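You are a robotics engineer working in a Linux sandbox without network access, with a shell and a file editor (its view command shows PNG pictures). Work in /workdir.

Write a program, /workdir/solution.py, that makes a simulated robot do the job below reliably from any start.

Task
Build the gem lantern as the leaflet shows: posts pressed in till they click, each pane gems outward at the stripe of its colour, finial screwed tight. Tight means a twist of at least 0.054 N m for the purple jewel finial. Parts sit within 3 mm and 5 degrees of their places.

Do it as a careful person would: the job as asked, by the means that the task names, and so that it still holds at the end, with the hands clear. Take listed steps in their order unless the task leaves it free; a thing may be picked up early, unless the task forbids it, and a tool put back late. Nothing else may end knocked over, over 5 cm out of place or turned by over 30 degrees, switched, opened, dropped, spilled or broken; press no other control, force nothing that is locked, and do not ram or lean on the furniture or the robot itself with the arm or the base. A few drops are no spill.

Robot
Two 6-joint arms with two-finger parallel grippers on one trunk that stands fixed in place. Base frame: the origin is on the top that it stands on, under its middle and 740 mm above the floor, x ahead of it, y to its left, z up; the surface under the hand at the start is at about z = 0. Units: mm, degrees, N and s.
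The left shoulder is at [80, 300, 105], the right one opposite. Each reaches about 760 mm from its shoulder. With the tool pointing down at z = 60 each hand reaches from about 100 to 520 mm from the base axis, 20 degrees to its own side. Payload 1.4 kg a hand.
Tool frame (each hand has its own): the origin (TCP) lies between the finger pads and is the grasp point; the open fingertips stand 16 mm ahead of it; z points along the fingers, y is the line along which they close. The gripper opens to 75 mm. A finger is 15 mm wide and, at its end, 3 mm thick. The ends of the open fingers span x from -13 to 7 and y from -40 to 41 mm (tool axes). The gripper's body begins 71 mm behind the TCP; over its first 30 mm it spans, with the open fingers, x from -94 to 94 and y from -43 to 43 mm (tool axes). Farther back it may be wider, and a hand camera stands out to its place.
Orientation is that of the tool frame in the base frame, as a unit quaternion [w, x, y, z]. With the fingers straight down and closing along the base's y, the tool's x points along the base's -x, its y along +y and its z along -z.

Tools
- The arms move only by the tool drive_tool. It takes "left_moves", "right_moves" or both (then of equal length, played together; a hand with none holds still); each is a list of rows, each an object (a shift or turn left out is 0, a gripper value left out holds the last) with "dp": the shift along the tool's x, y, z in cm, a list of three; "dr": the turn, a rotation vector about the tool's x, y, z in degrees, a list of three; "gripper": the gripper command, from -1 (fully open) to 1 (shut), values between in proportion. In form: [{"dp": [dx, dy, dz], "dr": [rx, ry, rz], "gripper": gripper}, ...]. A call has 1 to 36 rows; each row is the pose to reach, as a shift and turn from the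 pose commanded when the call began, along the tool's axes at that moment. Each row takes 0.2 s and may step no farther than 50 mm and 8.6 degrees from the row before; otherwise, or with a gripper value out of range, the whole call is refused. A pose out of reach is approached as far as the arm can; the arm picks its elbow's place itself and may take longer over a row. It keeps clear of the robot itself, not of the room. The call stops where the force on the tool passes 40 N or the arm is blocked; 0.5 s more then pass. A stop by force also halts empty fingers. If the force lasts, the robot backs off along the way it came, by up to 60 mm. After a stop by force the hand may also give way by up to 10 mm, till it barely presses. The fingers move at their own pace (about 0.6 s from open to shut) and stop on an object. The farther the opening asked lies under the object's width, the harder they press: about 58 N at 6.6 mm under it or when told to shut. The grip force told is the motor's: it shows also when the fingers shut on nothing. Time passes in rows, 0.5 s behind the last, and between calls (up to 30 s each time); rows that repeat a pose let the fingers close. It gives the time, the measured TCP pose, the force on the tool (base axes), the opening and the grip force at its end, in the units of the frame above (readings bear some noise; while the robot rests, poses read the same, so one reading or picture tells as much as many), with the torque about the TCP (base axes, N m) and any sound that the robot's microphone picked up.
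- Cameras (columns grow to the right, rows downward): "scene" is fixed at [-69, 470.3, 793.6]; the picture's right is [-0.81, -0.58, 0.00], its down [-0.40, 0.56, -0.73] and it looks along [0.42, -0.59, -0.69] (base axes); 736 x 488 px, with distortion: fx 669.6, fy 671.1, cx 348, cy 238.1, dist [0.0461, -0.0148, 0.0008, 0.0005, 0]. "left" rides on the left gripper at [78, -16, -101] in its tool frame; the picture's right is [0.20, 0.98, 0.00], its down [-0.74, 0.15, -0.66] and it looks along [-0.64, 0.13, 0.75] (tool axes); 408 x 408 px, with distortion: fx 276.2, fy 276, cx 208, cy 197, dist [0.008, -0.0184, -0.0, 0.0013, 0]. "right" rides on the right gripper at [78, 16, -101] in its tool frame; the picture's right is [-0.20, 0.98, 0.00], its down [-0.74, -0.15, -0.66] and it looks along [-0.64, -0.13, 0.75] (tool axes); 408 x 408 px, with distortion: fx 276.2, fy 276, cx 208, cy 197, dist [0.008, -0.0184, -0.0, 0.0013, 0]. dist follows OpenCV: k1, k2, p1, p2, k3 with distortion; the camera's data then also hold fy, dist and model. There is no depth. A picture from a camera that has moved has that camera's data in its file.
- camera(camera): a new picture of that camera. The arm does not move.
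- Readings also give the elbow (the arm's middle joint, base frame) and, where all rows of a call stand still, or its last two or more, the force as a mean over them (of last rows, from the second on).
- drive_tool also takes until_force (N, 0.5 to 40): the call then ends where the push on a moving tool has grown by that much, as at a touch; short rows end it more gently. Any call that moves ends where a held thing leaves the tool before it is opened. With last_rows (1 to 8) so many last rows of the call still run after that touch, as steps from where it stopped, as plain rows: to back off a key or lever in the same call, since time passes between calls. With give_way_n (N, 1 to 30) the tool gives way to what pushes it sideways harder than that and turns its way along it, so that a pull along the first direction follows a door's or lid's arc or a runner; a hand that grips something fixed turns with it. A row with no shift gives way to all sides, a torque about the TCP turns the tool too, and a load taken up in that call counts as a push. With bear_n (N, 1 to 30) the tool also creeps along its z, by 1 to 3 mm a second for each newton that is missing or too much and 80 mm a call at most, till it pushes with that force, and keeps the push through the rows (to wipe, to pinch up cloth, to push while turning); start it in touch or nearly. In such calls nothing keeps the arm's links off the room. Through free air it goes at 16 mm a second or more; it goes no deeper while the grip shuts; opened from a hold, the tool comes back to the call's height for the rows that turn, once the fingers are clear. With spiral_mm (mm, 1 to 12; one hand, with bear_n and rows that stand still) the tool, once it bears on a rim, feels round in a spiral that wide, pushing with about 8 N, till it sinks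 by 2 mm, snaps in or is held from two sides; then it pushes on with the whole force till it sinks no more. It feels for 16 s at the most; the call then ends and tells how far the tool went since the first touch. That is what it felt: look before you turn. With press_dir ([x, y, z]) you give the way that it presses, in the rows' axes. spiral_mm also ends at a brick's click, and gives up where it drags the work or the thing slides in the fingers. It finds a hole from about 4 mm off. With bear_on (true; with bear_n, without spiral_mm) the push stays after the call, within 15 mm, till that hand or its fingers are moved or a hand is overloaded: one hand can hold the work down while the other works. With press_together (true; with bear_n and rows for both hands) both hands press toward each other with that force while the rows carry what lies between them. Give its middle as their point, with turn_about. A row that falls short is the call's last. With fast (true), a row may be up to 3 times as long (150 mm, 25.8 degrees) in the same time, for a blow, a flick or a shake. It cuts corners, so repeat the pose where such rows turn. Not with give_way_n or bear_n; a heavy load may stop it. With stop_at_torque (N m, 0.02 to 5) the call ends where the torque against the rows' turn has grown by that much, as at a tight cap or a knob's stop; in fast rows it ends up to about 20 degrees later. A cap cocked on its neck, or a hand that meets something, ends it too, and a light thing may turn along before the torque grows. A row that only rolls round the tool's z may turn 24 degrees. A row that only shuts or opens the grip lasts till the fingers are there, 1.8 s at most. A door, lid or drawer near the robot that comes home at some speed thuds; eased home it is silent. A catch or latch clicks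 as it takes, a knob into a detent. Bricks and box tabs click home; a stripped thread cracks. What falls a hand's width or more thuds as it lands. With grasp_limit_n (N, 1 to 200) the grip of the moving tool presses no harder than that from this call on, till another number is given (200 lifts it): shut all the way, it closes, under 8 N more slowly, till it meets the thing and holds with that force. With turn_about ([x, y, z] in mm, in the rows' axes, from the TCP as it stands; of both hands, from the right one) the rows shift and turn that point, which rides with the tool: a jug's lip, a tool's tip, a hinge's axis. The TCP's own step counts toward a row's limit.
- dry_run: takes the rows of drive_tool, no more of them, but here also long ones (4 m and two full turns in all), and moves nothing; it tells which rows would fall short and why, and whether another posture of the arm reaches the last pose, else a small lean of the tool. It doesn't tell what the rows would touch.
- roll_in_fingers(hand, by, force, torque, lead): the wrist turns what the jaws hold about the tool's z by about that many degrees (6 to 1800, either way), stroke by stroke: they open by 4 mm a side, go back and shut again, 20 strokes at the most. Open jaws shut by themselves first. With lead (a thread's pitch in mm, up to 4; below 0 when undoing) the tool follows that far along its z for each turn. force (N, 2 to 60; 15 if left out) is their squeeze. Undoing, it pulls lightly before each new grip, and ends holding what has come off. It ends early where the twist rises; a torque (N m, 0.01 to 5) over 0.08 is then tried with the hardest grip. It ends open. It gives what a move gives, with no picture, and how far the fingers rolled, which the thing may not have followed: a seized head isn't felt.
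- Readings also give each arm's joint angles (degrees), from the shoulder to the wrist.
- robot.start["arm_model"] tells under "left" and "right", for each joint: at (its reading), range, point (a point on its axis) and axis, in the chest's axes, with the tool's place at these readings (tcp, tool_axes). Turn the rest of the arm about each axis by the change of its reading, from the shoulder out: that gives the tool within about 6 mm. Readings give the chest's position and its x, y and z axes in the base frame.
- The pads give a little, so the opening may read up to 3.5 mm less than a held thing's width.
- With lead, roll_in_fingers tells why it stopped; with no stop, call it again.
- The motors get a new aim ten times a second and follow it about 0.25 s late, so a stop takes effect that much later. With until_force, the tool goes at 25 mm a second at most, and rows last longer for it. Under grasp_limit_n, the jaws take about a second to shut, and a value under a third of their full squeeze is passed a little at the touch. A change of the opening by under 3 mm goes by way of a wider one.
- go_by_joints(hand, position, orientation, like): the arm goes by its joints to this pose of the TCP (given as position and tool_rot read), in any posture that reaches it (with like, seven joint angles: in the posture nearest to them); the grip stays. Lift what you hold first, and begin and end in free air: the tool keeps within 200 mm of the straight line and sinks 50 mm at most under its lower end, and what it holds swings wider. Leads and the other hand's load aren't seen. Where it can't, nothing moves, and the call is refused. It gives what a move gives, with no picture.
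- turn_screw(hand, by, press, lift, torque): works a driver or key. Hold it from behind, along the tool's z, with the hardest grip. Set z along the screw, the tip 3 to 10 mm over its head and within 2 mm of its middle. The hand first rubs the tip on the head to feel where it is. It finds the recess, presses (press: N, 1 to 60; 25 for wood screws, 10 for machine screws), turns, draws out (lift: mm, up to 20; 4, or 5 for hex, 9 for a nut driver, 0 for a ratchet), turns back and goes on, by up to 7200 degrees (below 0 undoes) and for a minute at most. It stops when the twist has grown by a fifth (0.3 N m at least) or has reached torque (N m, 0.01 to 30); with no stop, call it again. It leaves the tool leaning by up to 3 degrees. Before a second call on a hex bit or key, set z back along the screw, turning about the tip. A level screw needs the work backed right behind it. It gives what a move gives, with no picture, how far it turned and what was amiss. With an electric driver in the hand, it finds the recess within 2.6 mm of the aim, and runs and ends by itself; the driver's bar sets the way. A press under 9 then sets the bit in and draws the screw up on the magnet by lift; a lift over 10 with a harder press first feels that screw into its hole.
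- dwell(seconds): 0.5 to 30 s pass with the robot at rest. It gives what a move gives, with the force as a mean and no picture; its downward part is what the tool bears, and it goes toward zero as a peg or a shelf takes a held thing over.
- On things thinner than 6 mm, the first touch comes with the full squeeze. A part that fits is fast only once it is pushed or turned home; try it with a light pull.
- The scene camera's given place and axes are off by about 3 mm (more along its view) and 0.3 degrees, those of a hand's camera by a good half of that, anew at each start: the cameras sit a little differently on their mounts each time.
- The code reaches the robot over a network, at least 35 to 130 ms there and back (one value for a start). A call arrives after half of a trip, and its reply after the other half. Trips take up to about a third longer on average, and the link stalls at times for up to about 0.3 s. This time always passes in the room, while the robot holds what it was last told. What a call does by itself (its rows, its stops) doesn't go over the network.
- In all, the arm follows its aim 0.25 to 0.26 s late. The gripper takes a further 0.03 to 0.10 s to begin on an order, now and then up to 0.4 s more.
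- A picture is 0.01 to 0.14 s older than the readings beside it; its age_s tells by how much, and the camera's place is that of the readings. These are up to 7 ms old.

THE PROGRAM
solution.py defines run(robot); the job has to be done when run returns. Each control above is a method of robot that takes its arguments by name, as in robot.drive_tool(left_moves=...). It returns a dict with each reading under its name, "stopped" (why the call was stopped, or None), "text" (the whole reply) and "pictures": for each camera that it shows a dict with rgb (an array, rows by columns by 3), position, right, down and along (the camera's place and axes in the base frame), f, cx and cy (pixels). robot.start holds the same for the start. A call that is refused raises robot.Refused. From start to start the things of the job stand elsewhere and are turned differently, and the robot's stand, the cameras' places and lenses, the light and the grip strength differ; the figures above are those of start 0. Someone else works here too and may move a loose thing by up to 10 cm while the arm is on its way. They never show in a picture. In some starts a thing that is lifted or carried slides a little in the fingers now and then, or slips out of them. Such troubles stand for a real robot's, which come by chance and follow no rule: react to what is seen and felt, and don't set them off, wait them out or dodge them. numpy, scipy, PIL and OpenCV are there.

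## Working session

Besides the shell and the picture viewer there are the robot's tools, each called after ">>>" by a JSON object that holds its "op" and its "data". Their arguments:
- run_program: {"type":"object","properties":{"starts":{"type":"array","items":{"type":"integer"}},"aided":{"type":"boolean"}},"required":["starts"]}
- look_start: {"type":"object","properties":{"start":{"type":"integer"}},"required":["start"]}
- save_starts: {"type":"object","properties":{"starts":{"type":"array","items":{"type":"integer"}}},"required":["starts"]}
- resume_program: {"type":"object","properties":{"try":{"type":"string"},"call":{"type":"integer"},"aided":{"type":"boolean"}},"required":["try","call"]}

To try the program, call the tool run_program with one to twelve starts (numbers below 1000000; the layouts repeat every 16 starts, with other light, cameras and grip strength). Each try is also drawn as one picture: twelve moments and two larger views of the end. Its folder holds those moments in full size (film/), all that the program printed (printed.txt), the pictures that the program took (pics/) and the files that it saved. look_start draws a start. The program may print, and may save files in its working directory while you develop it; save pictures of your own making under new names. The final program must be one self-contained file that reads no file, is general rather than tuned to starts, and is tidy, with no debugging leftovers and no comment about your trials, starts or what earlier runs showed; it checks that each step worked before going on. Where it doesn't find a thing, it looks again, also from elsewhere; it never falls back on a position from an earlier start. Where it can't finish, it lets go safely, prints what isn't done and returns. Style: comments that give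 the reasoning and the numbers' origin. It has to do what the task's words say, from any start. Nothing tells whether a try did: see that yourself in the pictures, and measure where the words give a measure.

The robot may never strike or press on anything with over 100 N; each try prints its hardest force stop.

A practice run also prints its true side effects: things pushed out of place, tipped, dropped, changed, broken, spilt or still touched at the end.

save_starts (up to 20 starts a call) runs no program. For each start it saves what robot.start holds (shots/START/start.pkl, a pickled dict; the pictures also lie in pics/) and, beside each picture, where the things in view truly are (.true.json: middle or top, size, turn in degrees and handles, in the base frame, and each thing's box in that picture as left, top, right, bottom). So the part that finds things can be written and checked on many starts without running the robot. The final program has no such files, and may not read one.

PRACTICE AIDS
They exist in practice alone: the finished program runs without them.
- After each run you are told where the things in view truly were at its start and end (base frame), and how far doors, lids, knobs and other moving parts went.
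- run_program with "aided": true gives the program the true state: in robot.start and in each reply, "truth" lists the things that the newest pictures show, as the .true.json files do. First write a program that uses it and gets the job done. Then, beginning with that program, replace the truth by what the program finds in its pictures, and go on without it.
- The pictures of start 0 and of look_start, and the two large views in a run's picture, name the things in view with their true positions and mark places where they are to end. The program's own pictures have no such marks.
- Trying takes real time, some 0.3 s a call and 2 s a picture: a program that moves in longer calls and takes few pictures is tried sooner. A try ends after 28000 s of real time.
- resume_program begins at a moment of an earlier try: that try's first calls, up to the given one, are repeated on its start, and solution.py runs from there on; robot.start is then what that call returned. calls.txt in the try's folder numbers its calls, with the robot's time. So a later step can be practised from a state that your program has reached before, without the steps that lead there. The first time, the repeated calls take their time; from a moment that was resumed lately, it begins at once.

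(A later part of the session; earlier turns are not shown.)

```bash
cd /workdir && cat src/00_head.py src/10_geom.py src/20_shapes.py
```

```text
"""Builds the gem lantern."""
import collections
import functools
import heapq
import itertools

import cv2
import numpy as np
from scipy import ndimage
from scipy.spatial import ConvexHull
from scipy.spatial.transform import Rotation


# ---------------------------------------------------------------- frames and arm kinematics
# A pose is a 4x4 matrix; lengths are in mm, angles in degrees.

UP = np.array([0.0, 0.0, 1.0])
HANDS = ("right", "left")
SIDE = {"left": 1, "right": -1}
OTHER = {"left": "right", "right": "left"}


def norm(v):
    return np.linalg.norm(v, axis=-1)


def unit(v):
    v = np.asarray(v, float)
    return v / np.maximum(norm(v), 1e-9)[..., None]


def shift(*xyz):
    pose = np.eye(4)
    pose[:3, 3] = np.hstack(xyz)
    return pose


def turn(*vector):
    """The pose that turns about a rotation vector."""
    pose = np.eye(4)
    pose[:3, :3] = cv2.Rodrigues(np.radians(np.hstack(vector).astype(float)))[0]
    return pose


def about(axis, angle):
    """Turns about the x, y or z axis (0, 1, 2); an array of angles gives a stack of poses."""
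    angle = np.radians(angle)
    pose = np.zeros(np.shape(angle) + (4, 4)) + np.eye(4)
    i, j = (axis + 1) % 3, (axis + 2) % 3
    pose[..., i, i] = pose[..., j, j] = np.cos(angle)
    pose[..., j, i] = np.sin(angle)
    pose[..., i, j] = -np.sin(angle)
    return pose


def yawed(angle):
    return about(2, angle)


def nudge(six):
    """A shift and a rotation vector as a pose."""
    return shift(six[:3]) @ turn(six[3:])


def rotvec(pose):
    return Rotation.from_matrix(pose[..., :3, :3]).as_rotvec(degrees=True)


def inv(pose):
    return np.linalg.inv(pose)


def at(pose):
    return pose[..., :3, 3]


def carry(pose, points):
    """Points (rows) of a pose's frame in its parent's frame; also for a stack of poses."""
    turned = np.asarray(points, float) @ np.swapaxes(pose[..., :3, :3], -1, -2)
    return turned + (at(pose) if pose.ndim == 2 else at(pose)[..., None, :])


def tilt_of(pose):
    return np.degrees(np.arccos(np.clip(pose[..., 2, 2], -1, 1)))


def yaw_of(pose):
    return np.degrees(np.arctan2(pose[1, 0] - pose[0, 1], pose[0, 0] + pose[1, 1]))


def wrap(angle, period=360.0):
    return (angle + period / 2) % period - period / 2


def pivot(point, rotation):
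    return shift(point) @ rotation @ shift(-np.asarray(point))


# Link lengths, as they follow from the points and axes in robot.start["arm_model"].
ARM_FOOT = np.array([60.0, 300.0, 105.0])
SHOULDER_OUT, UPPER_ARM, FOREARM, FOREARM_BEND, WRIST_LINK = 20.0, 264.0, 252.24, 13.76, 74.0
WRIST_TO_TCP = np.array([44.0, 0.0, 166.5])
# The elbow stays 14 degrees short of straight, where forces reckoned from the motors grow without bound.
JOINT_RANGE = np.array([[-148, 173], [-88, 118], [28, 175], [-88, 88], [2, 178], [-118, 118]], float)


def link_frames(hand, joints):
    """Frames at the foot, shoulder, elbow, the wrist's three joints and the TCP."""
    q = np.moveaxis(np.asarray(joints, float), -1, 0)
    mirror = -SIDE[hand]
    steps = [shift(ARM_FOOT * [1, SIDE[hand], 1]) @ about(2, mirror * q[0]),
             shift(SHOULDER_OUT, 0, 0) @ about(1, q[1]),
             shift(0, 0, UPPER_ARM) @ about(1, q[2] - FOREARM_BEND),
             shift(0, 0, FOREARM) @ about(1, q[3] + FOREARM_BEND),
             shift(0, 0, WRIST_LINK) @ about(0, mirror * (q[4] - 90)),
             about(2, mirror * q[5]),
             shift(WRIST_TO_TCP)]
    return list(itertools.accumulate(steps, np.matmul))


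def forward(hand, joints):
    return link_frames(hand, joints)[-1]


def inverse(hand, tool):
    """Joint angles (elbow up) for a tool pose or a stack of them; NaN beyond the arm's length."""
    mirror = -SIDE[hand]
    wrist = at(tool) - tool[..., :3, :3] @ WRIST_TO_TCP - ARM_FOOT * [1, SIDE[hand], 1]
    heading = np.degrees(np.arctan2(wrist[..., 1], wrist[..., 0]))
    local = yawed(-heading) @ tool
    swing = np.degrees(np.arcsin(np.clip(-local[..., 1, 2], -1, 1)))
    roll = np.degrees(np.arctan2(local[..., 1, 0], local[..., 1, 1]))
    pitch = np.arctan2(local[..., 0, 2], local[..., 2, 2]) % (2 * np.pi)
    out = norm(wrist[..., :2]) - SHOULDER_OUT - WRIST_LINK * np.sin(pitch)
    rise = wrist[..., 2] - WRIST_LINK * np.cos(pitch)
    with np.errstate(invalid="ignore"):
        bend = np.arccos((out**2 + rise**2 - UPPER_ARM**2 - FOREARM**2) / (2 * UPPER_ARM * FOREARM))
    shoulder = np.degrees(np.arctan2(out, rise)
                          - np.arctan2(FOREARM * np.sin(bend), UPPER_ARM + FOREARM * np.cos(bend)))
    elbow = np.degrees(bend) + FOREARM_BEND
    return np.stack([mirror * heading, shoulder, elbow, np.degrees(pitch) - shoulder - elbow,
                     90 + mirror * swing, mirror * roll], -1)


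def joint_room(joints):
    """Degrees left to the nearest joint end; negative where the pose can't be reached.

    Those of a stretching elbow count a quarter, as they add little to the reach.
    """
    room = np.minimum((joints - JOINT_RANGE[:, 0]) * [1, 1, 0.25, 1, 1, 1], JOINT_RANGE[:, 1] - joints)
    return np.nan_to_num(room.min(-1), nan=-99.0)


# ---------------------------------------------------------------- shapes of the kit and the robot
# Sizes were measured in close pictures, with the plinth's 132 mm top as the ruler.

# Rough colours in full light. Only the direction of a change between two of them is used.
COLOUR = {"black": (52, 50, 48), "hole": (20, 19, 18), "wood": (215, 180, 128),
          "brown": (135, 95, 55), "white": (200, 188, 162), "steel": (120, 116, 106),
          "red": (194, 72, 76), "green": (60, 131, 65), "blue": (50, 82, 160),
          "yellow": (225, 186, 58), "purple": (96, 45, 123), "brass": (140, 98, 42),
          "room": (170, 168, 152), "robot": (40, 40, 40),
          "red gems": (110, 28, 24), "green gems": (50, 88, 36), "blue gems": (48, 60, 105),
          "yellow gems": (140, 104, 22)}
PAINTS = list(COLOUR)


def log_colour(rgb):
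    """Log brightness and two log colour ratios: shade changes only the first of them."""
    mix = np.array([[0.33, 0.34, 0.33], [1.0, -1.0, 0.0], [0.5, 0.5, -1.0]], np.float32)
    return np.log(np.asarray(rgb, np.float32) + 14) @ mix.T


PAINT_TONE = log_colour([COLOUR[paint] for paint in PAINTS])


class Solid:
    """A convex piece of one colour: its face planes and its edges."""

    def __init__(self, corners, paint):
        self.corners = np.asarray(corners, float)
        self.paint = PAINTS.index(paint)
        self.middle = (self.corners.min(0) + self.corners.max(0)) / 2
        self.radius = norm(self.corners - self.middle).max()
        hull = ConvexHull(self.corners)
        self.planes = np.unique(hull.equations.round(5) + 0.0, axis=0)
        self.edges = []
        for face, neighbours in enumerate(hull.neighbors):
            for corner, other in enumerate(neighbours):
                normals = hull.equations[[face, other], :3]
                if face < other and normals[0] @ normals[1] < 0.9999:
                    ends = self.corners[np.delete(hull.simplices[face], corner)]
                    self.edges.append((*ends, *normals))


def block(x, y, z, paint, pose=np.eye(4)):
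    return Solid(carry(pose, list(itertools.product(x, y, z))), paint)


def lathe(sides, profile, paint):
    """A regular polygon swept along z through (half width across the flats, height) pairs."""
    angles = (np.arange(sides) + 0.5) * 2 * np.pi / sides
    ring = np.c_[np.cos(angles), np.sin(angles)] / np.cos(np.pi / sides)
    return Solid([(*(r * corner), z) for r, z in profile for corner in ring], paint)


class Shape:
    """Solids in one frame, with points along their edges to match against pictures."""

    def __init__(self, solids):
        self.solids = solids
        self.corners = np.vstack([solid.corners for solid in solids])
        self.middle = (self.corners.min(0) + self.corners.max(0)) / 2
        self.bulk = solids[0].middle * UP  # the middle of the main piece, for shapes round z
        rows = []
        for number, solid in enumerate(solids):
            for start, end, first, second in solid.edges:
                length = norm(end - start)
                count = int(np.clip(length / 2.5, 1, 40))
                line = len(rows)
                rows += [(*(start + (end - start) * (i + 0.5) / count), *unit(end - start), *first,
                          *second, length / count, number, line) for i in range(count)]
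        rows = np.array(rows)
        self.point, self.along, self.first, self.second = np.split(rows[:, :12], 4, axis=1)
        self.spacing = rows[:, 12]
        self.solid, self.line = rows[:, 13:].T.astype(int)


QUARTERS = [yawed(90 * k) for k in range(4)]
BOARD_TOP, PLINTH_TOP, RACK_TOP, HOLDER_TOP = 9.0, 33.0, 26.0, 31.0
BOARD_X, BOARD_Y = (-95.0, 165.0), (-400.0, 400.0)
WALL_X, WALL_Y = 465.0, -570.0  # the table stands in a corner; 5 mm short of its edges there
SOCKET, POST_HEIGHT, TENON, RECESS_DEPTH = 45.0, 100.0, 12.0, 8.0
PANE_EDGE, PANE_HEIGHT = 39.4, 98.0
# The board's frame has its origin on the table under the plinth's middle; x points to the blue
# stripe and y to the yellow one.
STRIPE_YAW = {"blue": 0, "yellow": 90, "red": 180, "green": -90}
RACK_X, RACK_Y = -50.0, (165.0, 215.0, 265.0, 315.0)
HOLDER_X, HOLDER_Y = 95.3, (310.0, 190.0, -190.0, -310.0)
HOLDERS = [shift(HOLDER_X, y, BOARD_TOP) @ yawed(180) @ about(1, 1.5) for y in HOLDER_Y]


def board_shape():
    """The board with the posts' rack and the two slotted blocks of each pane's holder."""
    solids = [block(BOARD_X, BOARD_Y, (0, BOARD_TOP), "wood"),
              block((RACK_X - 16, RACK_X + 16), (145.5, 334.5), (BOARD_TOP, RACK_TOP), "brown")]
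    for y, side in itertools.product(HOLDER_Y, (-1, 1)):
        solids.append(block((HOLDER_X - 11.7, HOLDER_X + 11.7), (y + 30.5 * side, y + 44.5 * side),
                            (BOARD_TOP, HOLDER_TOP), "brown"))
    return Shape(solids)


def plinth_shape():
    """Origin at the middle of the top. Stripes and sockets are drawn as thin layers."""
    solids = [block((-66, 66), (-66, 66), (BOARD_TOP - PLINTH_TOP, 0), "black")]
    for colour, yaw in STRIPE_YAW.items():
        solids.append(block((50.2, 63.7), (-30.1, 30.1), (-1, 0.1), colour, yawed(yaw)))
        solids.append(block((39.5, 50.5), (39.5, 50.5), (-1, 0.1), "hole", yawed(yaw)))
    return Shape(solids)


def post_shape():
    """Origin at the shoulder. Four ribs form the grooves, which open into funnels at the top."""
    rib = [(x, y, z) for *span, z in ((2.2, 9, 0), (2.2, 9, 95.2), (4.1, 7.85, POST_HEIGHT))
           for x in span for y in span]
    return Shape([Solid(carry(quarter, rib), "black") for quarter in QUARTERS]
                 + [lathe(4, [(4.6, 0), (4.6, POST_HEIGHT)], "black"),
                    lathe(4, [(4.9, -TENON), (4.9, 0)], "black")])


def pane_shape(colour):
    """Origin at the middle of the lower edge; the gems face +x."""
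    return Shape([block((-1.5, 1.5), (-PANE_EDGE, PANE_EDGE), (0, PANE_HEIGHT), "white"),
                  block((1.4, 1.7), (-30, 30), (2.3, 95), colour + " gems")])


BOARD = board_shape()
PLINTH = plinth_shape()
POST = post_shape()
CANDLE = Shape([lathe(24, [(19, 0), (19, 36)], "white"),
                lathe(12, [(2, 37), (4, 42), (4, 46), (0.8, 57)], "brass")])
# The roof's underside is a tray whose chamfered rim leads it onto the posts from 3 mm off.
TRAY_DEPTH, KNOB_TOP, STUD, THREAD, THREAD_PITCH = 8.0, 54.0, 8.0, 6.0, 1.0
ROOF = Shape([lathe(4, [(60, 0), (60, 11.1), (16, 34)], "black"),
              lathe(4, [(14, 34), (14, KNOB_TOP)], "black"),
              lathe(8, [(3, KNOB_TOP), (3, KNOB_TOP + STUD - 1), (2, KNOB_TOP + STUD)], "steel")])
FINIAL = Shape([lathe(8, [(8.5, 9), (12, 14), (12, 24.3), (5.3, 32)], "purple"),
                lathe(16, [(8.5, 0), (8.5, 9)], "brass")])
# An A3 card that leans back by 27 degrees; origin at the middle of its lower edge.
LEAFLET = Shape([block((0, 3), (-211, 211), (-2, 297), "white", about(1, 27.0))])


def finger_corners(side):
    """A finger with its pad at y = 0: a wedge that widens and thickens toward the hand."""
    sections = ((16, -7, 3), (-14, -32, 7), (-52, -66, 23), (-71, -94, 23))
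    return np.array([(x, side * y, z) for z, back, thick in sections
                     for x in (back, 7) for y in (0, thick)], float)


def padded(corners, margin):
    return Solid([corner + margin * step for corner in np.asarray(corners, float)
                  for step in np.vstack([np.eye(3), -np.eye(3)])], "robot")


def box_corners(x, y, z):
    return np.array(list(itertools.product(x, y, z)), float)


# What the robot hides in a picture, with a margin for how well its place is known.
FINGER_MASK = {side: Shape([padded(finger_corners(side)[:12], 3)]) for side in (-1, 1)}
PALM_MASK = Shape([padded(box_corners((-94, 7), (-62, 62), (-100, -55)), 4)])
WRIST_MASK = Shape([padded(box_corners((-80, -10), (-35, 35), (-200, -100)), 10),
                    padded(box_corners((-15, 105), (-30, 30), (-130, -92)), 10)])
LINK_MASKS = [Shape([padded(box_corners((-50, 50), (-45, 45), z), 15)])
              for z in ((-105, 30), (-20, UPPER_ARM + 20), (-30, FOREARM + 20), (-30, 100))]
# In the base frame: the pole between the arms with its foot, and the plates under the arms.
STAND = Shape([lathe(8, [(60, 0), (60, 75)], "robot"),
               block((-25, 30), (-22, 22), (0, 500), "robot", about(1, -16.0)),
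               *(block((15, 105), (190 * side, 410 * side), (0, 8), "robot") for side in (-1, 1))])
```

```bash
cd /workdir && cat src/30_vision.py src/40_world.py
```

```text
# ---------------------------------------------------------------- pictures

class Picture:
    """One picture with its lens."""

    def __init__(self, camera, data):
        self.camera = camera
        self.rgb = np.asarray(data["rgb"])
        self.size = np.array(self.rgb.shape[1::-1])
        self.focal = np.array([data["f"], data.get("fy", data["f"])])
        self.centre = np.array([data["cx"], data["cy"]])
        self.lens = np.array(data.get("dist", np.zeros(5)), float)
        u, _, vt = np.linalg.svd(np.array([data["right"], data["down"], data["along"]]).T)
        self.told = shift(data["position"])
        self.told[:3, :3] = u @ vt
        self.smooth = cv2.GaussianBlur(self.rgb.astype(np.float32), (0, 0), 0.7)
        self.tone = log_colour(self.smooth)

    def pixel(self, points):
        """Where points given in the camera's frame appear."""
        xy = points[..., :2] / np.maximum(points[..., 2:], 1.0)
        x, y = xy[..., 0], xy[..., 1]
        k1, k2, p1, p2, k3 = self.lens
        r2 = np.minimum(x * x + y * y, 2.0)
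        radial = 1 + r2 * (k1 + r2 * (k2 + r2 * k3))
        xy2 = np.clip(2 * x * y, -2, 2)
        skew = np.stack([p1 * xy2 + p2 * (r2 + np.minimum(2 * x * x, 4)),
                         p2 * xy2 + p1 * (r2 + np.minimum(2 * y * y, 4))], -1)
        return self.centre + self.focal * (xy * radial[..., None] + skew)

    def rays(self, pixels):
        """Directions in the camera's frame, scaled to a depth of 1."""
        pixels = np.asarray(pixels, float).reshape(-1, 2)
        rays = np.c_[(pixels - self.centre) / self.focal, np.ones(len(pixels))]
        for _ in range(3):
            rays[:, :2] += (pixels - self.pixel(rays)) / self.focal
        return rays

    def holds(self, pixels, margin=3):
        return ((pixels >= margin) & (pixels <= self.size - 1 - margin)).all(-1)


def sample(image, pixels):
    """Image values at a 2-D array of pixel positions."""
    return cv2.remap(image, pixels.astype(np.float32), None, cv2.INTER_LINEAR,
                     borderMode=cv2.BORDER_REPLICATE)


def cast(scene, eye, rays):
    """What each ray meets first in a list of (shape, pose): distance, body, solid, face, paint."""
    depth = np.full(len(rays), np.inf)
    met = np.full((len(rays), 4), -1)
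    met[:, 3] = PAINTS.index("room")
    length2 = (rays**2).sum(1)
    for body, (shape, pose) in enumerate(scene):
        origin, local = (eye - at(pose)) @ pose[:3, :3], rays @ pose[:3, :3]
        for number, solid in enumerate(shape.solids):
            toward = solid.middle - origin
            near = np.flatnonzero(toward @ toward - (local @ toward)**2 / length2 < solid.radius**2)
            if not len(near):
                continue
            rate = local[near] @ solid.planes[:, :3].T + 1e-12
            reach = -(solid.planes[:, :3] @ origin + solid.planes[:, 3]) / rate
            entries = np.where(rate < 0, reach, -np.inf)
            entry = entries.max(1)
            hit = ((entry < np.where(rate > 0, reach, np.inf).min(1)) & (entry > 0)
                   & (entry < depth[near]))
            depth[near[hit]] = entry[hit]
            met[near[hit]] = (body, number, 0, solid.paint)
            met[near[hit], 2] = entries.argmax(1)[hit]
    return depth, met


class Edges:
    """The edges that one body of a scene should show, and the steps in the picture near them."""

    MISS = 0.08  # weight of "this edge does not show" against a clear step's weight of 1

    def __init__(self, picture, camera, scene, body):
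        shape, pose = scene[body]
        self.picture = picture
        sight = carry(inv(pose), at(camera)) - shape.point
        first, second = (sight * shape.first).sum(1) > 0, (sight * shape.second).sum(1) > 0
        sharp = (shape.first * shape.second).sum(1) < 0.85
        to_camera = inv(camera) @ pose
        local = carry(to_camera, shape.point)
        pixel = picture.pixel(local)
        along = picture.pixel(carry(to_camera, shape.point + shape.along)) - pixel
        stride = np.ceil(3.5 / np.maximum(norm(along) * shape.spacing, 0.05)).astype(int)
        keep = np.flatnonzero(((first != second) | (first & sharp)) & (local[:, 2] > 25)
                              & picture.holds(pixel) & (np.arange(len(local)) % stride == 0))
        across = unit(along[keep]) @ np.array([[0, 1], [-1, 0]])
        sides = np.vstack([pixel[keep] - 1.3 * across, pixel[keep] + 1.3 * across, pixel[keep]])
        depth, met = cast(scene, at(camera), picture.rays(sides) @ camera[:3, :3].T)
        before, after, _ = np.split(met, 3)
        own = [(side[:, 0] == body) & (side[:, 1] == shape.solid[keep]) for side in (before, after)]
        robot = PAINTS.index("robot")
        shows = ((own[0] | own[1]) & (before != after).any(1)
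                 & (np.split(depth, 3)[2] > local[keep, 2] - 0.6)
                 & (before[:, 3] != robot) & (after[:, 3] != robot))
        keep = keep[shows]
        self.count = len(keep)
        self.pixel, self.across = pixel[keep], across[shows]
        self.change = PAINT_TONE[after[shows, 3]] - PAINT_TONE[before[shows, 3]]
        self.clear = norm(self.change) > 0.5
        # Pixels across the edge for each mm of shift and each degree of turn about the middle.
        points = carry(pose, shape.point[keep])
        push = np.stack([((picture.pixel(carry(inv(camera), points + 0.1 * axis)) - self.pixel)
                          * self.across).sum(1) / 0.1 for axis in np.eye(3)], 1)
        self.centre = carry(pose, shape.middle)
        self.rate = np.c_[push, np.radians(np.cross(points - self.centre, push))]
        # Points of one edge share its error of about 0.3 px and 0.15 mm, so each counts for less.
        mates = np.bincount(shape.line[keep], minlength=1)[shape.line[keep]]
        self.variance = 0.3**2 + (0.3**2 + (0.15 * norm(push))**2) * (1 + mates) / 2
        self.vote = np.where(self.clear, 1.0, 0.6) / np.sqrt(1 + mates / 4)
        self.offset = self.strength = None

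    def search(self, span):
        """Finds the best steps in colour within span pixels to both sides of each point."""
        steps = np.arange(-span - 2, span + 2.01, 0.5)
        line = self.pixel[:, None] + steps[None, :, None] * self.across[:, None]
        aside = (self.across @ np.array([[0, 1], [-1, 0]]))[:, None]
        colours = sum(sample(self.picture.smooth, line + k * aside) for k in (-1.2, 0, 1.2)) / 3
        slope = norm(colours[:, 4:-2] - colours[:, 2:-4])
        tone = log_colour(colours)
        change = (tone[:, 6:] - tone[:, :-6])[:, 1:-1]
        agree = np.maximum((unit(change) * unit(self.change)[:, None]).sum(2), 0)
        wanted = np.minimum(0.45 * norm(self.change), 0.5)[:, None] + 1e-6
        strength = np.where(self.clear[:, None], np.minimum(norm(change) / wanted, 1) * agree**2,
                            np.clip(norm(change) / 0.15 - 0.2, 0, 0.8))
        low, peak, high = slope[:, :-2], slope[:, 1:-1], slope[:, 2:]
        strength *= (peak > low) & (peak >= high) & self.picture.holds(line[:, 4:-4], 1)
        offset = steps[4:-4] + 0.25 * (high - low) / np.maximum(2 * peak - low - high, 1e-3)
        best = np.argsort(-strength, axis=1)[:, :3 + int(span / 6)]
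        self.strength = np.take_along_axis(strength, best, 1)
        self.offset = np.clip(np.take_along_axis(offset, best, 1), -99, 99)

    def _kernel(self, moves, blur):
        miss = self.offset - (moves @ self.rate.T)[..., None]
        return self.strength * np.exp(-0.5 * np.minimum((miss / blur)**2, 40))

    def score(self, moves, blur):
        return np.log1p(self._kernel(moves, blur).max(-1) / self.MISS) @ self.vote

    def share(self, move):
        """The part of the edges that the picture shows where this move puts them."""
        found = self._kernel(move, 0.9).max(-1) > 0.2
        return float(found @ self.vote / self.vote.sum())

    def evidence(self, move, blur):
        """Normal equations for the move, each step weighted by how near this move comes to it."""
        kernel = self._kernel(move, blur)
        weight = kernel / (self.MISS + kernel.sum(1, keepdims=True)) / self.variance[:, None]
        weight /= max(1.0, blur)**2
        return (self.rate.T * weight.sum(1)) @ self.rate, self.rate.T @ (weight * self.offset).sum(1)

    def best_move(self, mean, spread, wide):
        """The most likely move under a normal prior. A wide search starts from many draws."""
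        stiffness = np.linalg.inv(spread + 1e-8 * np.eye(6))
        starts, blurs = [np.zeros(6)], [1.2, 0.8, 0.6, 0.6]
        if wide:
            doubt = np.sqrt(((self.rate @ spread) * self.rate).sum(1))
            self.search(int(np.clip(3 * np.percentile(doubt, 80), 5, 70)))
            blur = np.clip(np.median(doubt) / 3.5, 1.2, 6)
            draws = np.random.default_rng(0).multivariate_normal(mean, 1.3 * spread, 900,
                                                                 check_valid="ignore")
            scores = np.hstack([self.score(some, blur) for some in np.split(draws, 9)])
            starts += list(draws[np.argsort(-scores)[:12]])
            blurs = list(np.geomspace(blur, 0.6, 9))
        else:
            self.search(5)
        moves = []
        for move in starts:
            for blur in blurs:
                information, pull = self.evidence(move, blur)
                move = np.linalg.solve(information + stiffness, pull + stiffness @ mean)
            moves.append(move)
        return max(moves, key=lambda move: self.score(move, 0.9)
                   - 0.5 * (move - mean) @ stiffness @ (move - mean))


# ---------------------------------------------------------------- what is where

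class Part:
    """A loose piece. Its pose is kept relative to the board, a hand, or the part it stands on."""

    def __init__(self, name, kind, shape):
        self.name, self.kind, self.shape = name, kind, shape
        self.anchor = None
        self.hand = None
        self.base = None
        self.built = False
        self.fast = False  # its catch or thread has taken, so it must not be lifted again
        self.hint = None  # while it is lost: the spot at which to look first
        self.failed = []  # moves that got stuck


View = collections.namedtuple("View", "picture camera scene")


class World:
    """A Kalman filter over the errors of arms and cameras and over the places of the parts.

    The readings are some degrees off, mostly by constant joint offsets. Every picture that shows
    the board refines these errors; parts are then measured in the same picture.
    """

    # Standard deviations: mm and degrees for poses, degrees for joints.
    PRIORS = {"foot": [25, 25, 8, 0.8, 0.8, 0.5], "offset": [0.5, 1, 1.5, 4, 2, 3],
              "sag": [0, 0.3, 0.5, 0.5, 0.6, 0], "play": [0.1, 0.04, 0.04, 0.08, 0.08, 0.08],
              "mount": [1.2, 1.2, 2.5, 0.25, 0.25, 0.25]}
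    SCENE_PRIOR = [6, 6, 8, 0.5, 0.5, 0.5]

    def __init__(self, robot):
        self.robot = robot
        # The robot's base frame in the board's frame. Until the plinth is seen, the robot is taken
        # to stand as near to the side wall as its foot plates allow.
        self.stand = shift(-300, WALL_Y + 420, 0)
        self.plinth = Part("plinth", "plinth", PLINTH)
        self.candle = Part("candle", "candle", CANDLE)
        self.posts = [Part(f"post {k + 1}", "post", POST) for k in range(4)]
        self.panes = {c: Part(c + " pane", "pane", pane_shape(c)) for c in STRIPE_YAW}
        self.roof = Part("roof", "roof", ROOF)
        self.finial = Part("finial", "finial", FINIAL)
        self.leaflet = Part("leaflet", "leaflet", LEAFLET)
        self.parts = [self.plinth, self.candle, *self.posts, *self.panes.values(), self.roof,
                      self.finial, self.leaflet]
        names = ["scene", *itertools.product(HANDS, self.PRIORS), *self.parts]
        self.slot = {name: np.arange(6 * k, 6 * k + 6) for k, name in enumerate(names)}
        self.state = np.zeros(6 * len(names))
        self.spread = np.zeros((len(self.state),) * 2)
        self.told, self.joints, self.width, self.mount = {}, {}, {}, {}
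        self.reply = None
        self.plinth_gone = False
        self.hear(robot.start)
        self._reset("scene", self.SCENE_PRIOR)
        for hand in HANDS:
            self.mount[hand] = inv(self.told[hand]) @ Picture(hand, robot.start["pictures"][hand]).told
            for name, sigma in self.PRIORS.items():
                self._reset((hand, name), sigma)
            # However far the hand is turned from its reading, its tip is only millimetres off.
            rates = self._rates(lambda state, hand=hand: self.tool(hand, state),
                                self._arm_slots(hand), at(self.told[hand]))[:3]
            gain = self.spread @ rates.T
            self.spread -= gain @ np.linalg.solve(rates @ gain + 9.0**2 * np.eye(3), gain.T)

    def hear(self, reply):
        """Takes in the readings of a reply."""
        self.reply = reply
        for hand in HANDS:
            w, x, y, z = reply[hand + "_tool_rot"]
            self.told[hand] = shift(reply[hand + "_position"])
            self.told[hand][:3, :3] = Rotation.from_quat([x, y, z, w]).as_matrix()
            self.joints[hand] = np.delete(np.array(reply[hand + "_joint angles"], float), 2)
            self._refine_joints(hand, self.told[hand])
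            self.width[hand] = reply[hand + "_width"]
        return reply

    def _refine_joints(self, hand, told):
        # Joint readings are rounded to 0.1 degrees (0.7 mm at the hand); poses are finer.
        joints = inverse(hand, told)
        if np.abs(joints - self.joints[hand]).max() < 2:
            self.joints[hand] = joints

    def _reset(self, name, sigma):
        slot = self.slot[name]
        self.state[slot] = self.spread[slot, :] = self.spread[:, slot] = 0
        self.loosen(name, sigma)

    def belief(self):
        """A copy of the estimates, to return to after trying a guess."""
        return self.state.copy(), self.spread.copy(), self.stand, self.plinth.anchor

    def return_to(self, belief):
        self.state, self.spread = belief[0].copy(), belief[1].copy()
        self.stand, self.plinth.anchor = belief[2:]

    def loosen(self, name, sigma):
        """Admits that something may have changed by about this much."""
        self.spread[self.slot[name], self.slot[name]] += np.square(sigma)

    def moved(self, hand, strained=False):
        """Joint play is new after each move; links also bend while the hand presses."""
        self._reset((hand, "play"), np.array(self.PRIORS["play"]) * (4 if strained else 1))
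        self.loosen((hand, "offset"), [0.01] * 6)

    def _arm_slots(self, hand):
        return np.hstack([self.slot[hand, name] for name in self.PRIORS])

    def _joint_error(self, hand, joints, state):
        offset, sag, play = (state[self.slot[hand, name]] for name in ("offset", "sag", "play"))
        lean = np.zeros(np.shape(joints))
        lean[..., 1:4] = np.cumsum(joints[..., 1:4], -1)
        lean[..., 4] = joints[..., 4] - 90
        return offset + play + sag * np.sin(np.radians(lean))

    def _foot(self, hand, state):
        return self.stand @ pivot(ARM_FOOT * [1, SIDE[hand], 0], nudge(state[self.slot[hand, "foot"]]))

    def links(self, hand, joints=None, state=None):
        """True link frames at these joint readings."""
        state = self.state if state is None else state
        joints = self.joints[hand] if joints is None else np.asarray(joints, float)
        foot = self._foot(hand, state)
        return [foot @ frame
                for frame in link_frames(hand, joints + self._joint_error(hand, joints, state))]

    def tool(self, hand, state=None):
        return self.links(hand, None, state)[-1]

    def joints_for(self, hand, tool):
        """The joint readings at which the tool truly stands at a pose (or a stack of them)."""
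        true = inverse(hand, inv(self._foot(hand, self.state)) @ tool)
        first = true - self._joint_error(hand, true, self.state)
        return true - self._joint_error(hand, first, self.state)

    def camera(self, picture, state=None):
        state = self.state if state is None else state
        if picture.camera == "scene":
            return self.stand @ picture.told @ nudge(state[self.slot["scene"]])
        hand = picture.camera
        return self.tool(hand, state) @ self.mount[hand] @ nudge(state[self.slot[hand, "mount"]])

    def pose(self, part, state=None):
        """A part's pose in the board's frame; None stands for the board."""
        if part is None:
            return np.eye(4)
        state = self.state if state is None else state
        own = nudge(state[self.slot[part]])
        if part.hand:
            return self.tool(part.hand, state) @ own @ part.anchor
        return self.pose(part.base, state) @ pivot(at(part.anchor), own) @ part.anchor

    def grasp(self, part):
        """The tool's pose in the frame of the part that it holds."""
        return inv(self.pose(part)) @ self.tool(part.hand)

    def put(self, part, pose, sigma, base=None):
        """Believes a part to rest at a pose; sigma is along and about the axes of its base."""
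        part.anchor, part.hand, part.base = inv(self.pose(base)) @ pose, None, base
        self._reset(part, sigma)

    def attach(self, part, hand, grasp, sigma):
        """Believes a part to be held; sigma is along and about the tool's axes."""
        part.anchor, part.hand, part.base = inv(grasp), hand, None
        self._reset(part, sigma)

    def forget(self, part):
        part.anchor = part.hand = part.base = None

    def known(self):
        return [part for part in self.parts if part.anchor is not None]

    def _rates(self, pose_at, slots, centre):
        """How a pose moves (mm at the centre, degrees) for each unit of the state."""
        rates = np.zeros((6, len(self.state)))
        back = inv(pose_at(self.state))
        for index in slots:
            if self.spread[index, index] > 0:
                state = self.state.copy()
                state[index] += 0.01
                change = pose_at(state) @ back
                rates[:3, index] = (carry(change, centre) - centre) / 0.01
                rates[3:, index] = np.degrees(change[[2, 0, 1], [1, 2, 0]]) / 0.01
        return rates

    def scene(self, camera):
        """Shapes and poses of the board, the known parts, and the robot as it may hide them."""
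        scene = [(BOARD, np.eye(4))] + [(part.shape, self.pose(part)) for part in self.known()]
        scene.append((STAND, self.stand))
        for hand in HANDS:
            frames = self.links(hand)
            scene += [(FINGER_MASK[side], frames[-1] @ shift(0, side * self.width[hand] / 2, 0))
                      for side in (-1, 1)] + [(PALM_MASK, frames[-1])]
            scene += list(zip(LINK_MASKS[:2] if hand == camera else LINK_MASKS, frames))
            if hand != camera:
                scene.append((WRIST_MASK, frames[-1]))
        return scene

    def measure(self, picture, part=None, least=0.55):
        """Matches a part (or the board) to a picture.

        Returns the share of its expected edges that were found, or None if too few are in view.
        The estimate changes only where that share is at least `least`.
        """
        body = 0 if part is None else 1 + self.known().index(part)
        slots = [self.slot["scene"] if picture.camera == "scene" else self._arm_slots(picture.camera)]
        link = part
        while link:
            slots += [self.slot[link]] + ([self._arm_slots(link.hand)] if link.hand else [])
            link = link.base
        prior = self.state.copy()
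        for step in range(4):
            camera = self.camera(picture)
            edges = Edges(picture, camera, self.scene(picture.camera), body)
            if edges.count < 12:
                self.state = prior
                return None

            def seen(state, camera=camera):
                return camera @ inv(self.camera(picture, state)) @ self.pose(part, state)

            rates = self._rates(seen, np.unique(np.hstack(slots)), edges.centre)
            spread = rates @ self.spread @ rates.T
            mean = rates @ (prior - self.state)
            move = edges.best_move(mean, spread, wide=step == 0)
            information, pull = edges.evidence(move, 0.6)
            gain = self.spread @ rates.T @ np.linalg.inv(np.eye(6) + information @ spread)
            self.state = prior + gain @ (pull - information @ mean)
            if np.abs(edges.rate @ move).max() < 1.0:
                break
        share = edges.share(move)
        if share >= least:
            self.spread = self.spread - gain @ information @ rates @ self.spread
            self.spread = (self.spread + self.spread.T) / 2
        else:
            self.state = prior
        return share

    def track(self, picture, part):
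        """Like measure, but the part may also have been nudged, or have slid in the fingers."""
        before = self.belief()
        share = self.measure(picture, part)
        if share is None or share > 0.92:
            return share
        unmoved, place = self.belief(), carry(self.pose(part), part.shape.middle)
        self.return_to(before)
        if part is self.plinth:
            self.loosen(part, [10, 10, 0, 0, 0, 5])
        else:
            self.loosen(part, [4, 0.2, 6, 0.4, 5, 0.5] if part.hand else [6, 6, 1.5, 2, 2, 8])
        moved = self.measure(picture, part) or 0
        # A match farther off may be a neighbour that looks the same.
        if moved >= max(share + 0.1, 0.65) and norm(carry(self.pose(part), part.shape.middle) - place) < 22:
            return moved
        self.return_to(unmoved)
        return share

    def snap(self, camera):
        """A new picture."""
        picture = Picture(camera, self.robot.camera(camera=camera)["pictures"][camera])
        if camera == "scene":
            self.loosen("scene", [0.2, 0.2, 0.2, 0.01, 0.01, 0.01])
        else:
            self._refine_joints(camera, picture.told @ inv(self.mount[camera]))
        return picture

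    def look(self, camera):
        """A new picture, with the camera's place corrected by the plinth and the board in it."""
        picture = self.snap(camera)
        share = self.track(picture, self.plinth)
        if share is not None:
            self.plinth_gone = share < 0.45
        self.measure(picture)
        if self.roof.built:
            self.measure(picture, self.roof)
        return picture

    def view(self, picture):
        """A picture with its camera's pose and what it should show, to be used later on."""
        return View(picture, self.camera(picture), self.scene(picture.camera))
```

```bash
cd /workdir && cat src/50_room.py src/60_arm.py
```

```text
# ---------------------------------------------------------------- keeping clear

FULL_OPEN = 75.0
TUCKED = np.array([0.0, -40, 95, 70, 90, 0])  # hand high and drawn back
ASIDE = -30.0  # heading of an arm that is out of the way
PAD = 8.0  # the pads bear this far ahead of the TCP, halfway to the fingertips


def hold(point, yaw, pitch):
    """Tool poses with the pads at a point: yawed, and leaning forward from straight down."""
    return shift(point) @ yawed(yaw) @ about(1, 180.0 - np.asarray(pitch)) @ shift(0, 0, -PAD)


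def parked(world, hand, heading=ASIDE):
    """Joint angles of the tucked arm, swung as far toward a heading as the side wall allows."""
    for angle in np.linspace(heading, 0, 7):
        joints = np.r_[angle, TUCKED[1:]]
        if min(at(frame)[1] for frame in world.links(hand, joints)) > WALL_Y + 115:
            break
    return joints


def hand_balls(hand, width):
    """The gripper, wrist and camera as rows of x, y, z and radius in the tool's frame."""
    corners = finger_corners(1)[1::4]
    balls = []
    for z in (16, 10, 3, -5, -14, -23, -32, -42, -52, -62, -71):
        back, thick = (np.interp(-z, -corners[:, 2], corners[:, k]) for k in (0, 1))
        xs = np.linspace(back, 7, int((7 - back) / 9) + 2)
        outline = [(x, thick) for x in xs] + [(x, y) for x in (back, 7) for y in (0, thick / 2)]
        balls += [(x, side * (width / 2 + y), z, 0) for x, y in outline for side in (-1, 1)]
    # The body's rear edge gets 6 mm extra: it swings that far when a held part sits 3 degrees askew.
    balls += [(x, y, -80, 14 + 6 * (x < -80)) for x in np.linspace(-84, -3, 5) for y in (-32, -11, 11, 32)]
    balls += [(-44, 0, z, r) for z, r in ((-110, 40), (-140, 34), (-170, 40))]
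    balls += [(x, -SIDE[hand] * (x + 44) / 8, -112, 8) for x in range(-10, 75, 12)]
    balls += [(86, -SIDE[hand] * 18, -111, 21)]
    return np.array(balls, float)


def outline_balls(shape):
    """A held part as points along its edges."""
    points = np.vstack([shape.corners, shape.point[::4]])
    points = np.unique(points.round(), axis=0)
    points = points[np.unique((points / 5).round(), axis=0, return_index=True)[1]]
    return np.c_[points, np.zeros(len(points))]


POST_BOX = block((-9, 9), (-9, 9), (0, POST_HEIGHT), "black")
ARM_BASE = lathe(8, [(48, -105), (48, 40)], "robot")
# Household things stand beyond the board's left end; the arms stay above them.
ROOM = [block((-170, 380), (430, 680), (0, 110), "room"),
        block((-900, 900), (WALL_Y - 500, WALL_Y), (0, 1500), "room"),
        block((WALL_X, WALL_X + 500), (-900, 1500), (0, 1500), "room")]
ELBOW_BALLS = np.array([[0, 0, 0, 50.0], [-55, 0, 14, 45]])
WRIST_BALLS = np.array([[0, 0, 0, 45.0], [-35, 0, WRIST_LINK, 42],
                        *([-72, y, WRIST_LINK + z, 16] for y in (-20, 20) for z in (-20, 20))])


class Obstacles:
    """What one hand must not touch, as the world is believed to be now."""

    def __init__(self, world, hand, ignore=(), other_parked=False):
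        self.world, self.hand = world, hand
        solids = [(solid, np.eye(4)) for solid in BOARD.solids + ROOM]
        solids += [(solid, world.stand) for solid in STAND.solids]
        solids += [(ARM_BASE, world.links(side)[0]) for side in HANDS]
        for part in world.known():
            if part not in ignore and part.hand != hand:
                own = {"post": [POST_BOX], "plinth": PLINTH.solids[:1]}.get(part.kind, part.shape.solids)
                solids += [(solid, world.pose(part)) for solid in own]
        for part in world.parts:
            if part.hint:  # a lost part may have come to rest anywhere round there, also on top of things
                corners = carry(world.pose(part.hint.base) @ part.hint.pose, part.shape.corners)
                spans = np.c_[corners.min(0) - 50, corners.max(0) + [50, 50, 20]]
                solids.append((block(*spans, "room"), np.eye(4)))
        frames = world.links(OTHER[hand], parked(world, OTHER[hand]) if other_parked else None)
        for shape, pose in [*zip(LINK_MASKS[1:], frames[1:]), (WRIST_MASK, frames[-1]),
                            (PALM_MASK, frames[-1]), (PALM_MASK, frames[-1] @ shift(0, 0, 65))]:
            solids += [(solid, pose) for solid in shape.solids]
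        self.solids = []
        for solid, pose in solids:
            corners = carry(pose, solid.corners)
            self.solids.append((solid.planes @ inv(pose), corners.min(0), corners.max(0)))

    def gap(self, poses, balls, enough=40.0):
        """For each pose, the least distance from these balls to anything (up to `enough`)."""
        points, radii = carry(poses, balls[:, :3]), balls[:, 3]
        gaps = np.minimum((points[..., 2] - radii).min(1), enough)
        low, high = (points - radii[:, None]).min(1), (points + radii[:, None]).max(1)
        for planes, box_low, box_high in self.solids:
            near = np.maximum(box_low - high, low - box_high).max(1) < gaps
            if near.any():
                distance = (points[near] @ planes[:, :3].T + planes[:, 3]).max(2) - radii
                gaps[near] = np.minimum(gaps[near], distance.min(1))
        return gaps

    def hand_gap(self, joints, width):
        """For each row of joint angles, the hand's least distance to things or to its own arm.

        The latter counts threefold, since it is known much better.
        """
        frames = self.world.links(self.hand, joints)
        balls = hand_balls(self.hand, width)
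        gaps = np.min([self.gap(frames[-1], balls), self.gap(frames[3], WRIST_BALLS),
                       self.gap(frames[2], ELBOW_BALLS)], 0)
        balls = balls[balls[:, 2] > -120]
        for frame, length, girth in ((frames[1], UPPER_ARM, 38), (frames[2], FOREARM - 60, 40)):
            local = carry(inv(frame) @ frames[-1], balls[:, :3])
            local[..., 2] -= np.clip(local[..., 2], 0, length)
            gaps = np.minimum(gaps, 3 * ((norm(local) - balls[:, 3]).min(1) - girth))
        return gaps


# ---------------------------------------------------------------- moving an arm

class Stuck(Exception):
    """A step could not be done."""


class Lost(Exception):
    """A part is not where it was believed to be."""

    def __init__(self, part):
        super().__init__(f"lost the {part.name}")
        self.part = part


# N m per degree, from pressing a fingertip on the plinth: a stiff shoulder and a soft wrist.
JOINT_STIFFNESS = np.radians([400, 400, 400, 10, 10, 10])
MM_PER_DEGREE = np.array([7, 7, 6, 4, 3, 2.5])  # roughly how far each joint moves the hand


def eased(count):
    """Fractions of the way for `count` rows that start and end slowly."""
    return (1 - np.cos(np.linspace(0, np.pi, count + 1)[1:])) / 2


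def joint_path(corners):
    """Joint angles through some corners, about 9 mm of the hand's way apart, and that way."""
    corners = np.array(corners)
    run = np.r_[0, np.cumsum(norm(np.diff(corners, axis=0) * MM_PER_DEGREE) + 1e-6)]
    along = np.linspace(0, run[-1], int(run[-1] / 9) + 3)
    return np.stack([np.interp(along, run, column) for column in corners.T], 1), along


def raised(joints, by):
    """A posture with the hand higher up, by about 5 mm for each unit."""
    return np.clip(joints - by * np.array([0, 0.8, 0.1, 0.3, 0, 0]), *(JOINT_RANGE + [3, -3]).T)


class Arm:
    """Moves one hand to true poses, by way of the errors that the world has learned."""

    def __init__(self, world, hand):
        self.world, self.hand = world, hand
        self.aim = world.told[hand]  # the commanded pose, from which rows count
        self.heard = ""

    def pose(self):
        return self.world.tool(self.hand)

    def width(self):
        return self.world.width[self.hand]

    def load(self):
        return next((part for part in self.world.parts if part.hand == self.hand), None)

    def force(self):
        reply = self.world.reply
        force = reply.get(self.hand + "_mean force", reply[self.hand + "_contact_force"])
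        return self.world.stand[:3, :3] @ force

    def drive(self, aims, width=None, touching=False, **options):
        """Sends commanded poses as rows; returns why it was stopped, if it was.

        In free air the command is taken to be where the hand came to rest, so that the next move
        also makes up for what friction held back. While touching, the two differ on purpose.
        """
        stopped = None
        for first in range(0, len(aims), 36):
            steps = inv(self.aim) @ np.array(aims[first:first + 36])
            rows = [{"dp": (at(step) / 10).tolist(), "dr": rotvec(step).tolist()} for step in steps]
            if width is not None:
                rows[0]["gripper"] = float(np.clip(1 - 2 * width / FULL_OPEN, -1, 1))
            try:
                reply = self.world.robot.drive_tool(**{self.hand + "_moves": rows}, **options)
            except self.world.robot.Refused as refusal:
                raise Stuck(f"a move was refused: {refusal}") from None
            self.world.hear(reply)
            self.heard += str(reply.get("heard", ""))
            stopped = reply["stopped"]
            self.aim = self.aim @ steps[-1]
            if stopped:
                break
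        self.world.moved(self.hand, touching)
        if stopped or not touching:
            self.relax()
        if self.load() and self.width() < GRIPS[self.load().kind].width * 0.6:
            raise Lost(self.load())
        if stopped and not touching:
            raise Stuck(f"the {self.hand} hand was stopped on its way")
        return stopped

    def relax(self):
        self.aim = self.world.told[self.hand]

    def grip(self, width, squeeze=None, touching=False, rows=3):
        options = {} if squeeze is None else {"grasp_limit_n": squeeze}
        self.drive([self.aim] * rows, width, touching, **options)

    def set_down(self):
        """Lowers the held part straight down until it touches something."""
        part = self.load()
        height = carry(self.world.pose(part), part.shape.corners)[:, 2].min()
        self.drive(self.rows_to(shift(-height * UP) @ self.aim, 5), touching=True, until_force=8)

    def aim_for(self, pose, force=(0, 0, 0), point=None):
        """The command that puts the tool at a true pose while it exerts a force at a point."""
        joints = self.world.joints_for(self.hand, pose)
        if joint_room(joints) < -1:
            raise Stuck(f"the {self.hand} hand can't reach {at(pose).round()}")
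        frames = self.world.links(self.hand, joints)
        point = at(pose) if point is None else point
        mirror = -SIDE[self.hand]
        axes = ((2, mirror), (1, 1), (1, 1), (1, 1), (0, mirror), (2, mirror))
        effort = [sign * frame[:3, axis] @ np.cross(point - at(frame), force) / 1000
                  for frame, (axis, sign) in zip(frames, axes)]
        return forward(self.hand, joints + effort / JOINT_STIFFNESS)

    def reachable(self, pose):
        """The pose, tipped outward about the fingertips as far as it takes to get that high."""
        tip = carry(pose, [0, 0, 2 * PAD])
        axis = unit(np.cross(tip - at(self.world.links(self.hand)[0]), UP))
        for angle in range(0, 40, 2):
            tipped = pivot(tip, turn(axis * angle)) @ pose
            if joint_room(self.world.joints_for(self.hand, tipped)) > 0.5:
                return tipped
        return pose

    def rows_to(self, goal, step, start=None):
        """Commands along a straight line, about `step` mm a row at the most."""
        start = self.aim if start is None else start
        way, spin = at(goal) - at(start), rotvec(goal @ inv(start))
        count = int(max(norm(way) / step, norm(spin) / 7.5) * np.pi / 2) + 1
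        return [shift(way * t) @ pivot(at(start), turn(spin * t)) @ start for t in eased(count)]

    def line(self, pose, step=18.0, width=None, touching=False, **options):
        """Moves straight to a pose and rests there for two rows, for a steady picture and force."""
        rows = self.rows_to(self.aim_for(pose), step)
        return self.drive(rows + rows[-1:] * 2, width, touching, **options)

    def settle(self, pose, point=(0, 0, 0), within=0.35):
        """Repeats a move in free air until friction leaves a point of the tool close enough."""
        for _ in range(4):
            self.line(pose)
            if norm(carry(self.pose(), point) - carry(pose, point)) < within:
                break

    def low_ways(self, start, goal):
        """Corners of ways that only lift the hand over a stretch, the lowest first."""
        stations = np.linspace(0, 1, 5)
        poses = self.world.links(self.hand, start + np.outer(stations, goal - start))[-1]
        ways = []
        for lift in (15, 30, 50, 75, 105, 140):
            corners = self.world.joints_for(
                self.hand, np.array([self.reachable(shift(UP * lift) @ pose) for pose in poses]))
            for first, last in itertools.combinations_with_replacement(range(5), 2):
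                if joint_room(corners[[first, last]]).min() > 0:
                    ways.append((lift * (1 + stations[last] - stations[first]), corners[[first, last]]))
        return [corners for _, corners in sorted(ways, key=lambda way: way[0])]

    def ways(self, start, goal):
        """Corners of ever higher ways. A load goes low and level, where a fall does least harm."""
        yield []
        if self.load():
            yield from self.low_ways(start, goal)
        for by in (5, 10, 16, 24, 34):
            yield [raised((start + goal) / 2, by)]
            yield [raised(start, by), raised(goal, by)]
        for by in (0, 12):
            yield [raised(start, by), np.r_[start[0], TUCKED[1:]], np.r_[goal[0], TUCKED[1:]],
                   raised(goal, by)]

    def route(self, goal, width):
        """The first way through joint space that keeps clear."""
        start = self.world.joints[self.hand]
        obstacles = Obstacles(self.world, self.hand)
        part = self.load()

        def gaps(path):
            gap = obstacles.hand_gap(path, width)
            if part:
                poses = self.world.links(self.hand, path)[-1] @ inv(self.world.grasp(part))
                gap = np.minimum(gap, obstacles.gap(poses, outline_balls(part.shape)))
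            return gap

        ends = gaps(np.array([start, goal]))
        best = None
        for vias in self.ways(start, goal):
            path, along = joint_path([start, *vias, goal])
            # 20 mm all along, except that the way has to begin and end as near to things as it does.
            wanted = np.minimum(20, np.minimum(ends[0] - 2 + along / 12,
                                               ends[1] - 2 + along[::-1] / 12))
            gap = gaps(path)
            spare = (gap - wanted).min()
            if best is None or spare > best[0]:
                best = spare, path, gap.min()
            if spare >= 0:
                break
        if ends[1] < 0 or best[2] < min(3, ends.min() - 2):
            raise Stuck(f"the {self.hand} hand finds no clear way")
        return best[1]

    def travel(self, goal, width=None):
        """Goes through free air to a true pose or to joint angles."""
        if np.ndim(goal) == 2:
            goal = inverse(self.hand, self.aim_for(goal))
        return self.follow(self.route(goal, max(self.width(), width or 0)), width)

    def follow(self, path, width=None):
        """Plays a way through joint space as rows that speed up and slow down gently."""
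        poses = forward(self.hand, path)
        steps = inv(poses[:-1]) @ poses[1:]
        rows = np.r_[0, np.cumsum(np.max([norm(at(steps)) / 32, norm(rotvec(steps)) / 7,
                                          np.abs(np.diff(path, axis=0)).max(1) / 10], 0) + 1e-6)]
        speeds = np.r_[0.3, 0.65, np.ones(max(int(rows[-1]) - 1, 0)), 0.7, 0.4, 0.15]
        marks = np.cumsum(speeds) / speeds.sum() * rows[-1]
        aims = list(forward(self.hand, np.stack([np.interp(marks, rows, c) for c in path.T], 1)))
        return self.drive(aims + aims[-1:] * 2, width)

    def park(self, heading=ASIDE):
        joints = parked(self.world, self.hand, heading)
        if np.abs(self.world.joints[self.hand] - joints).max() > 3:
            self.travel(joints)
```

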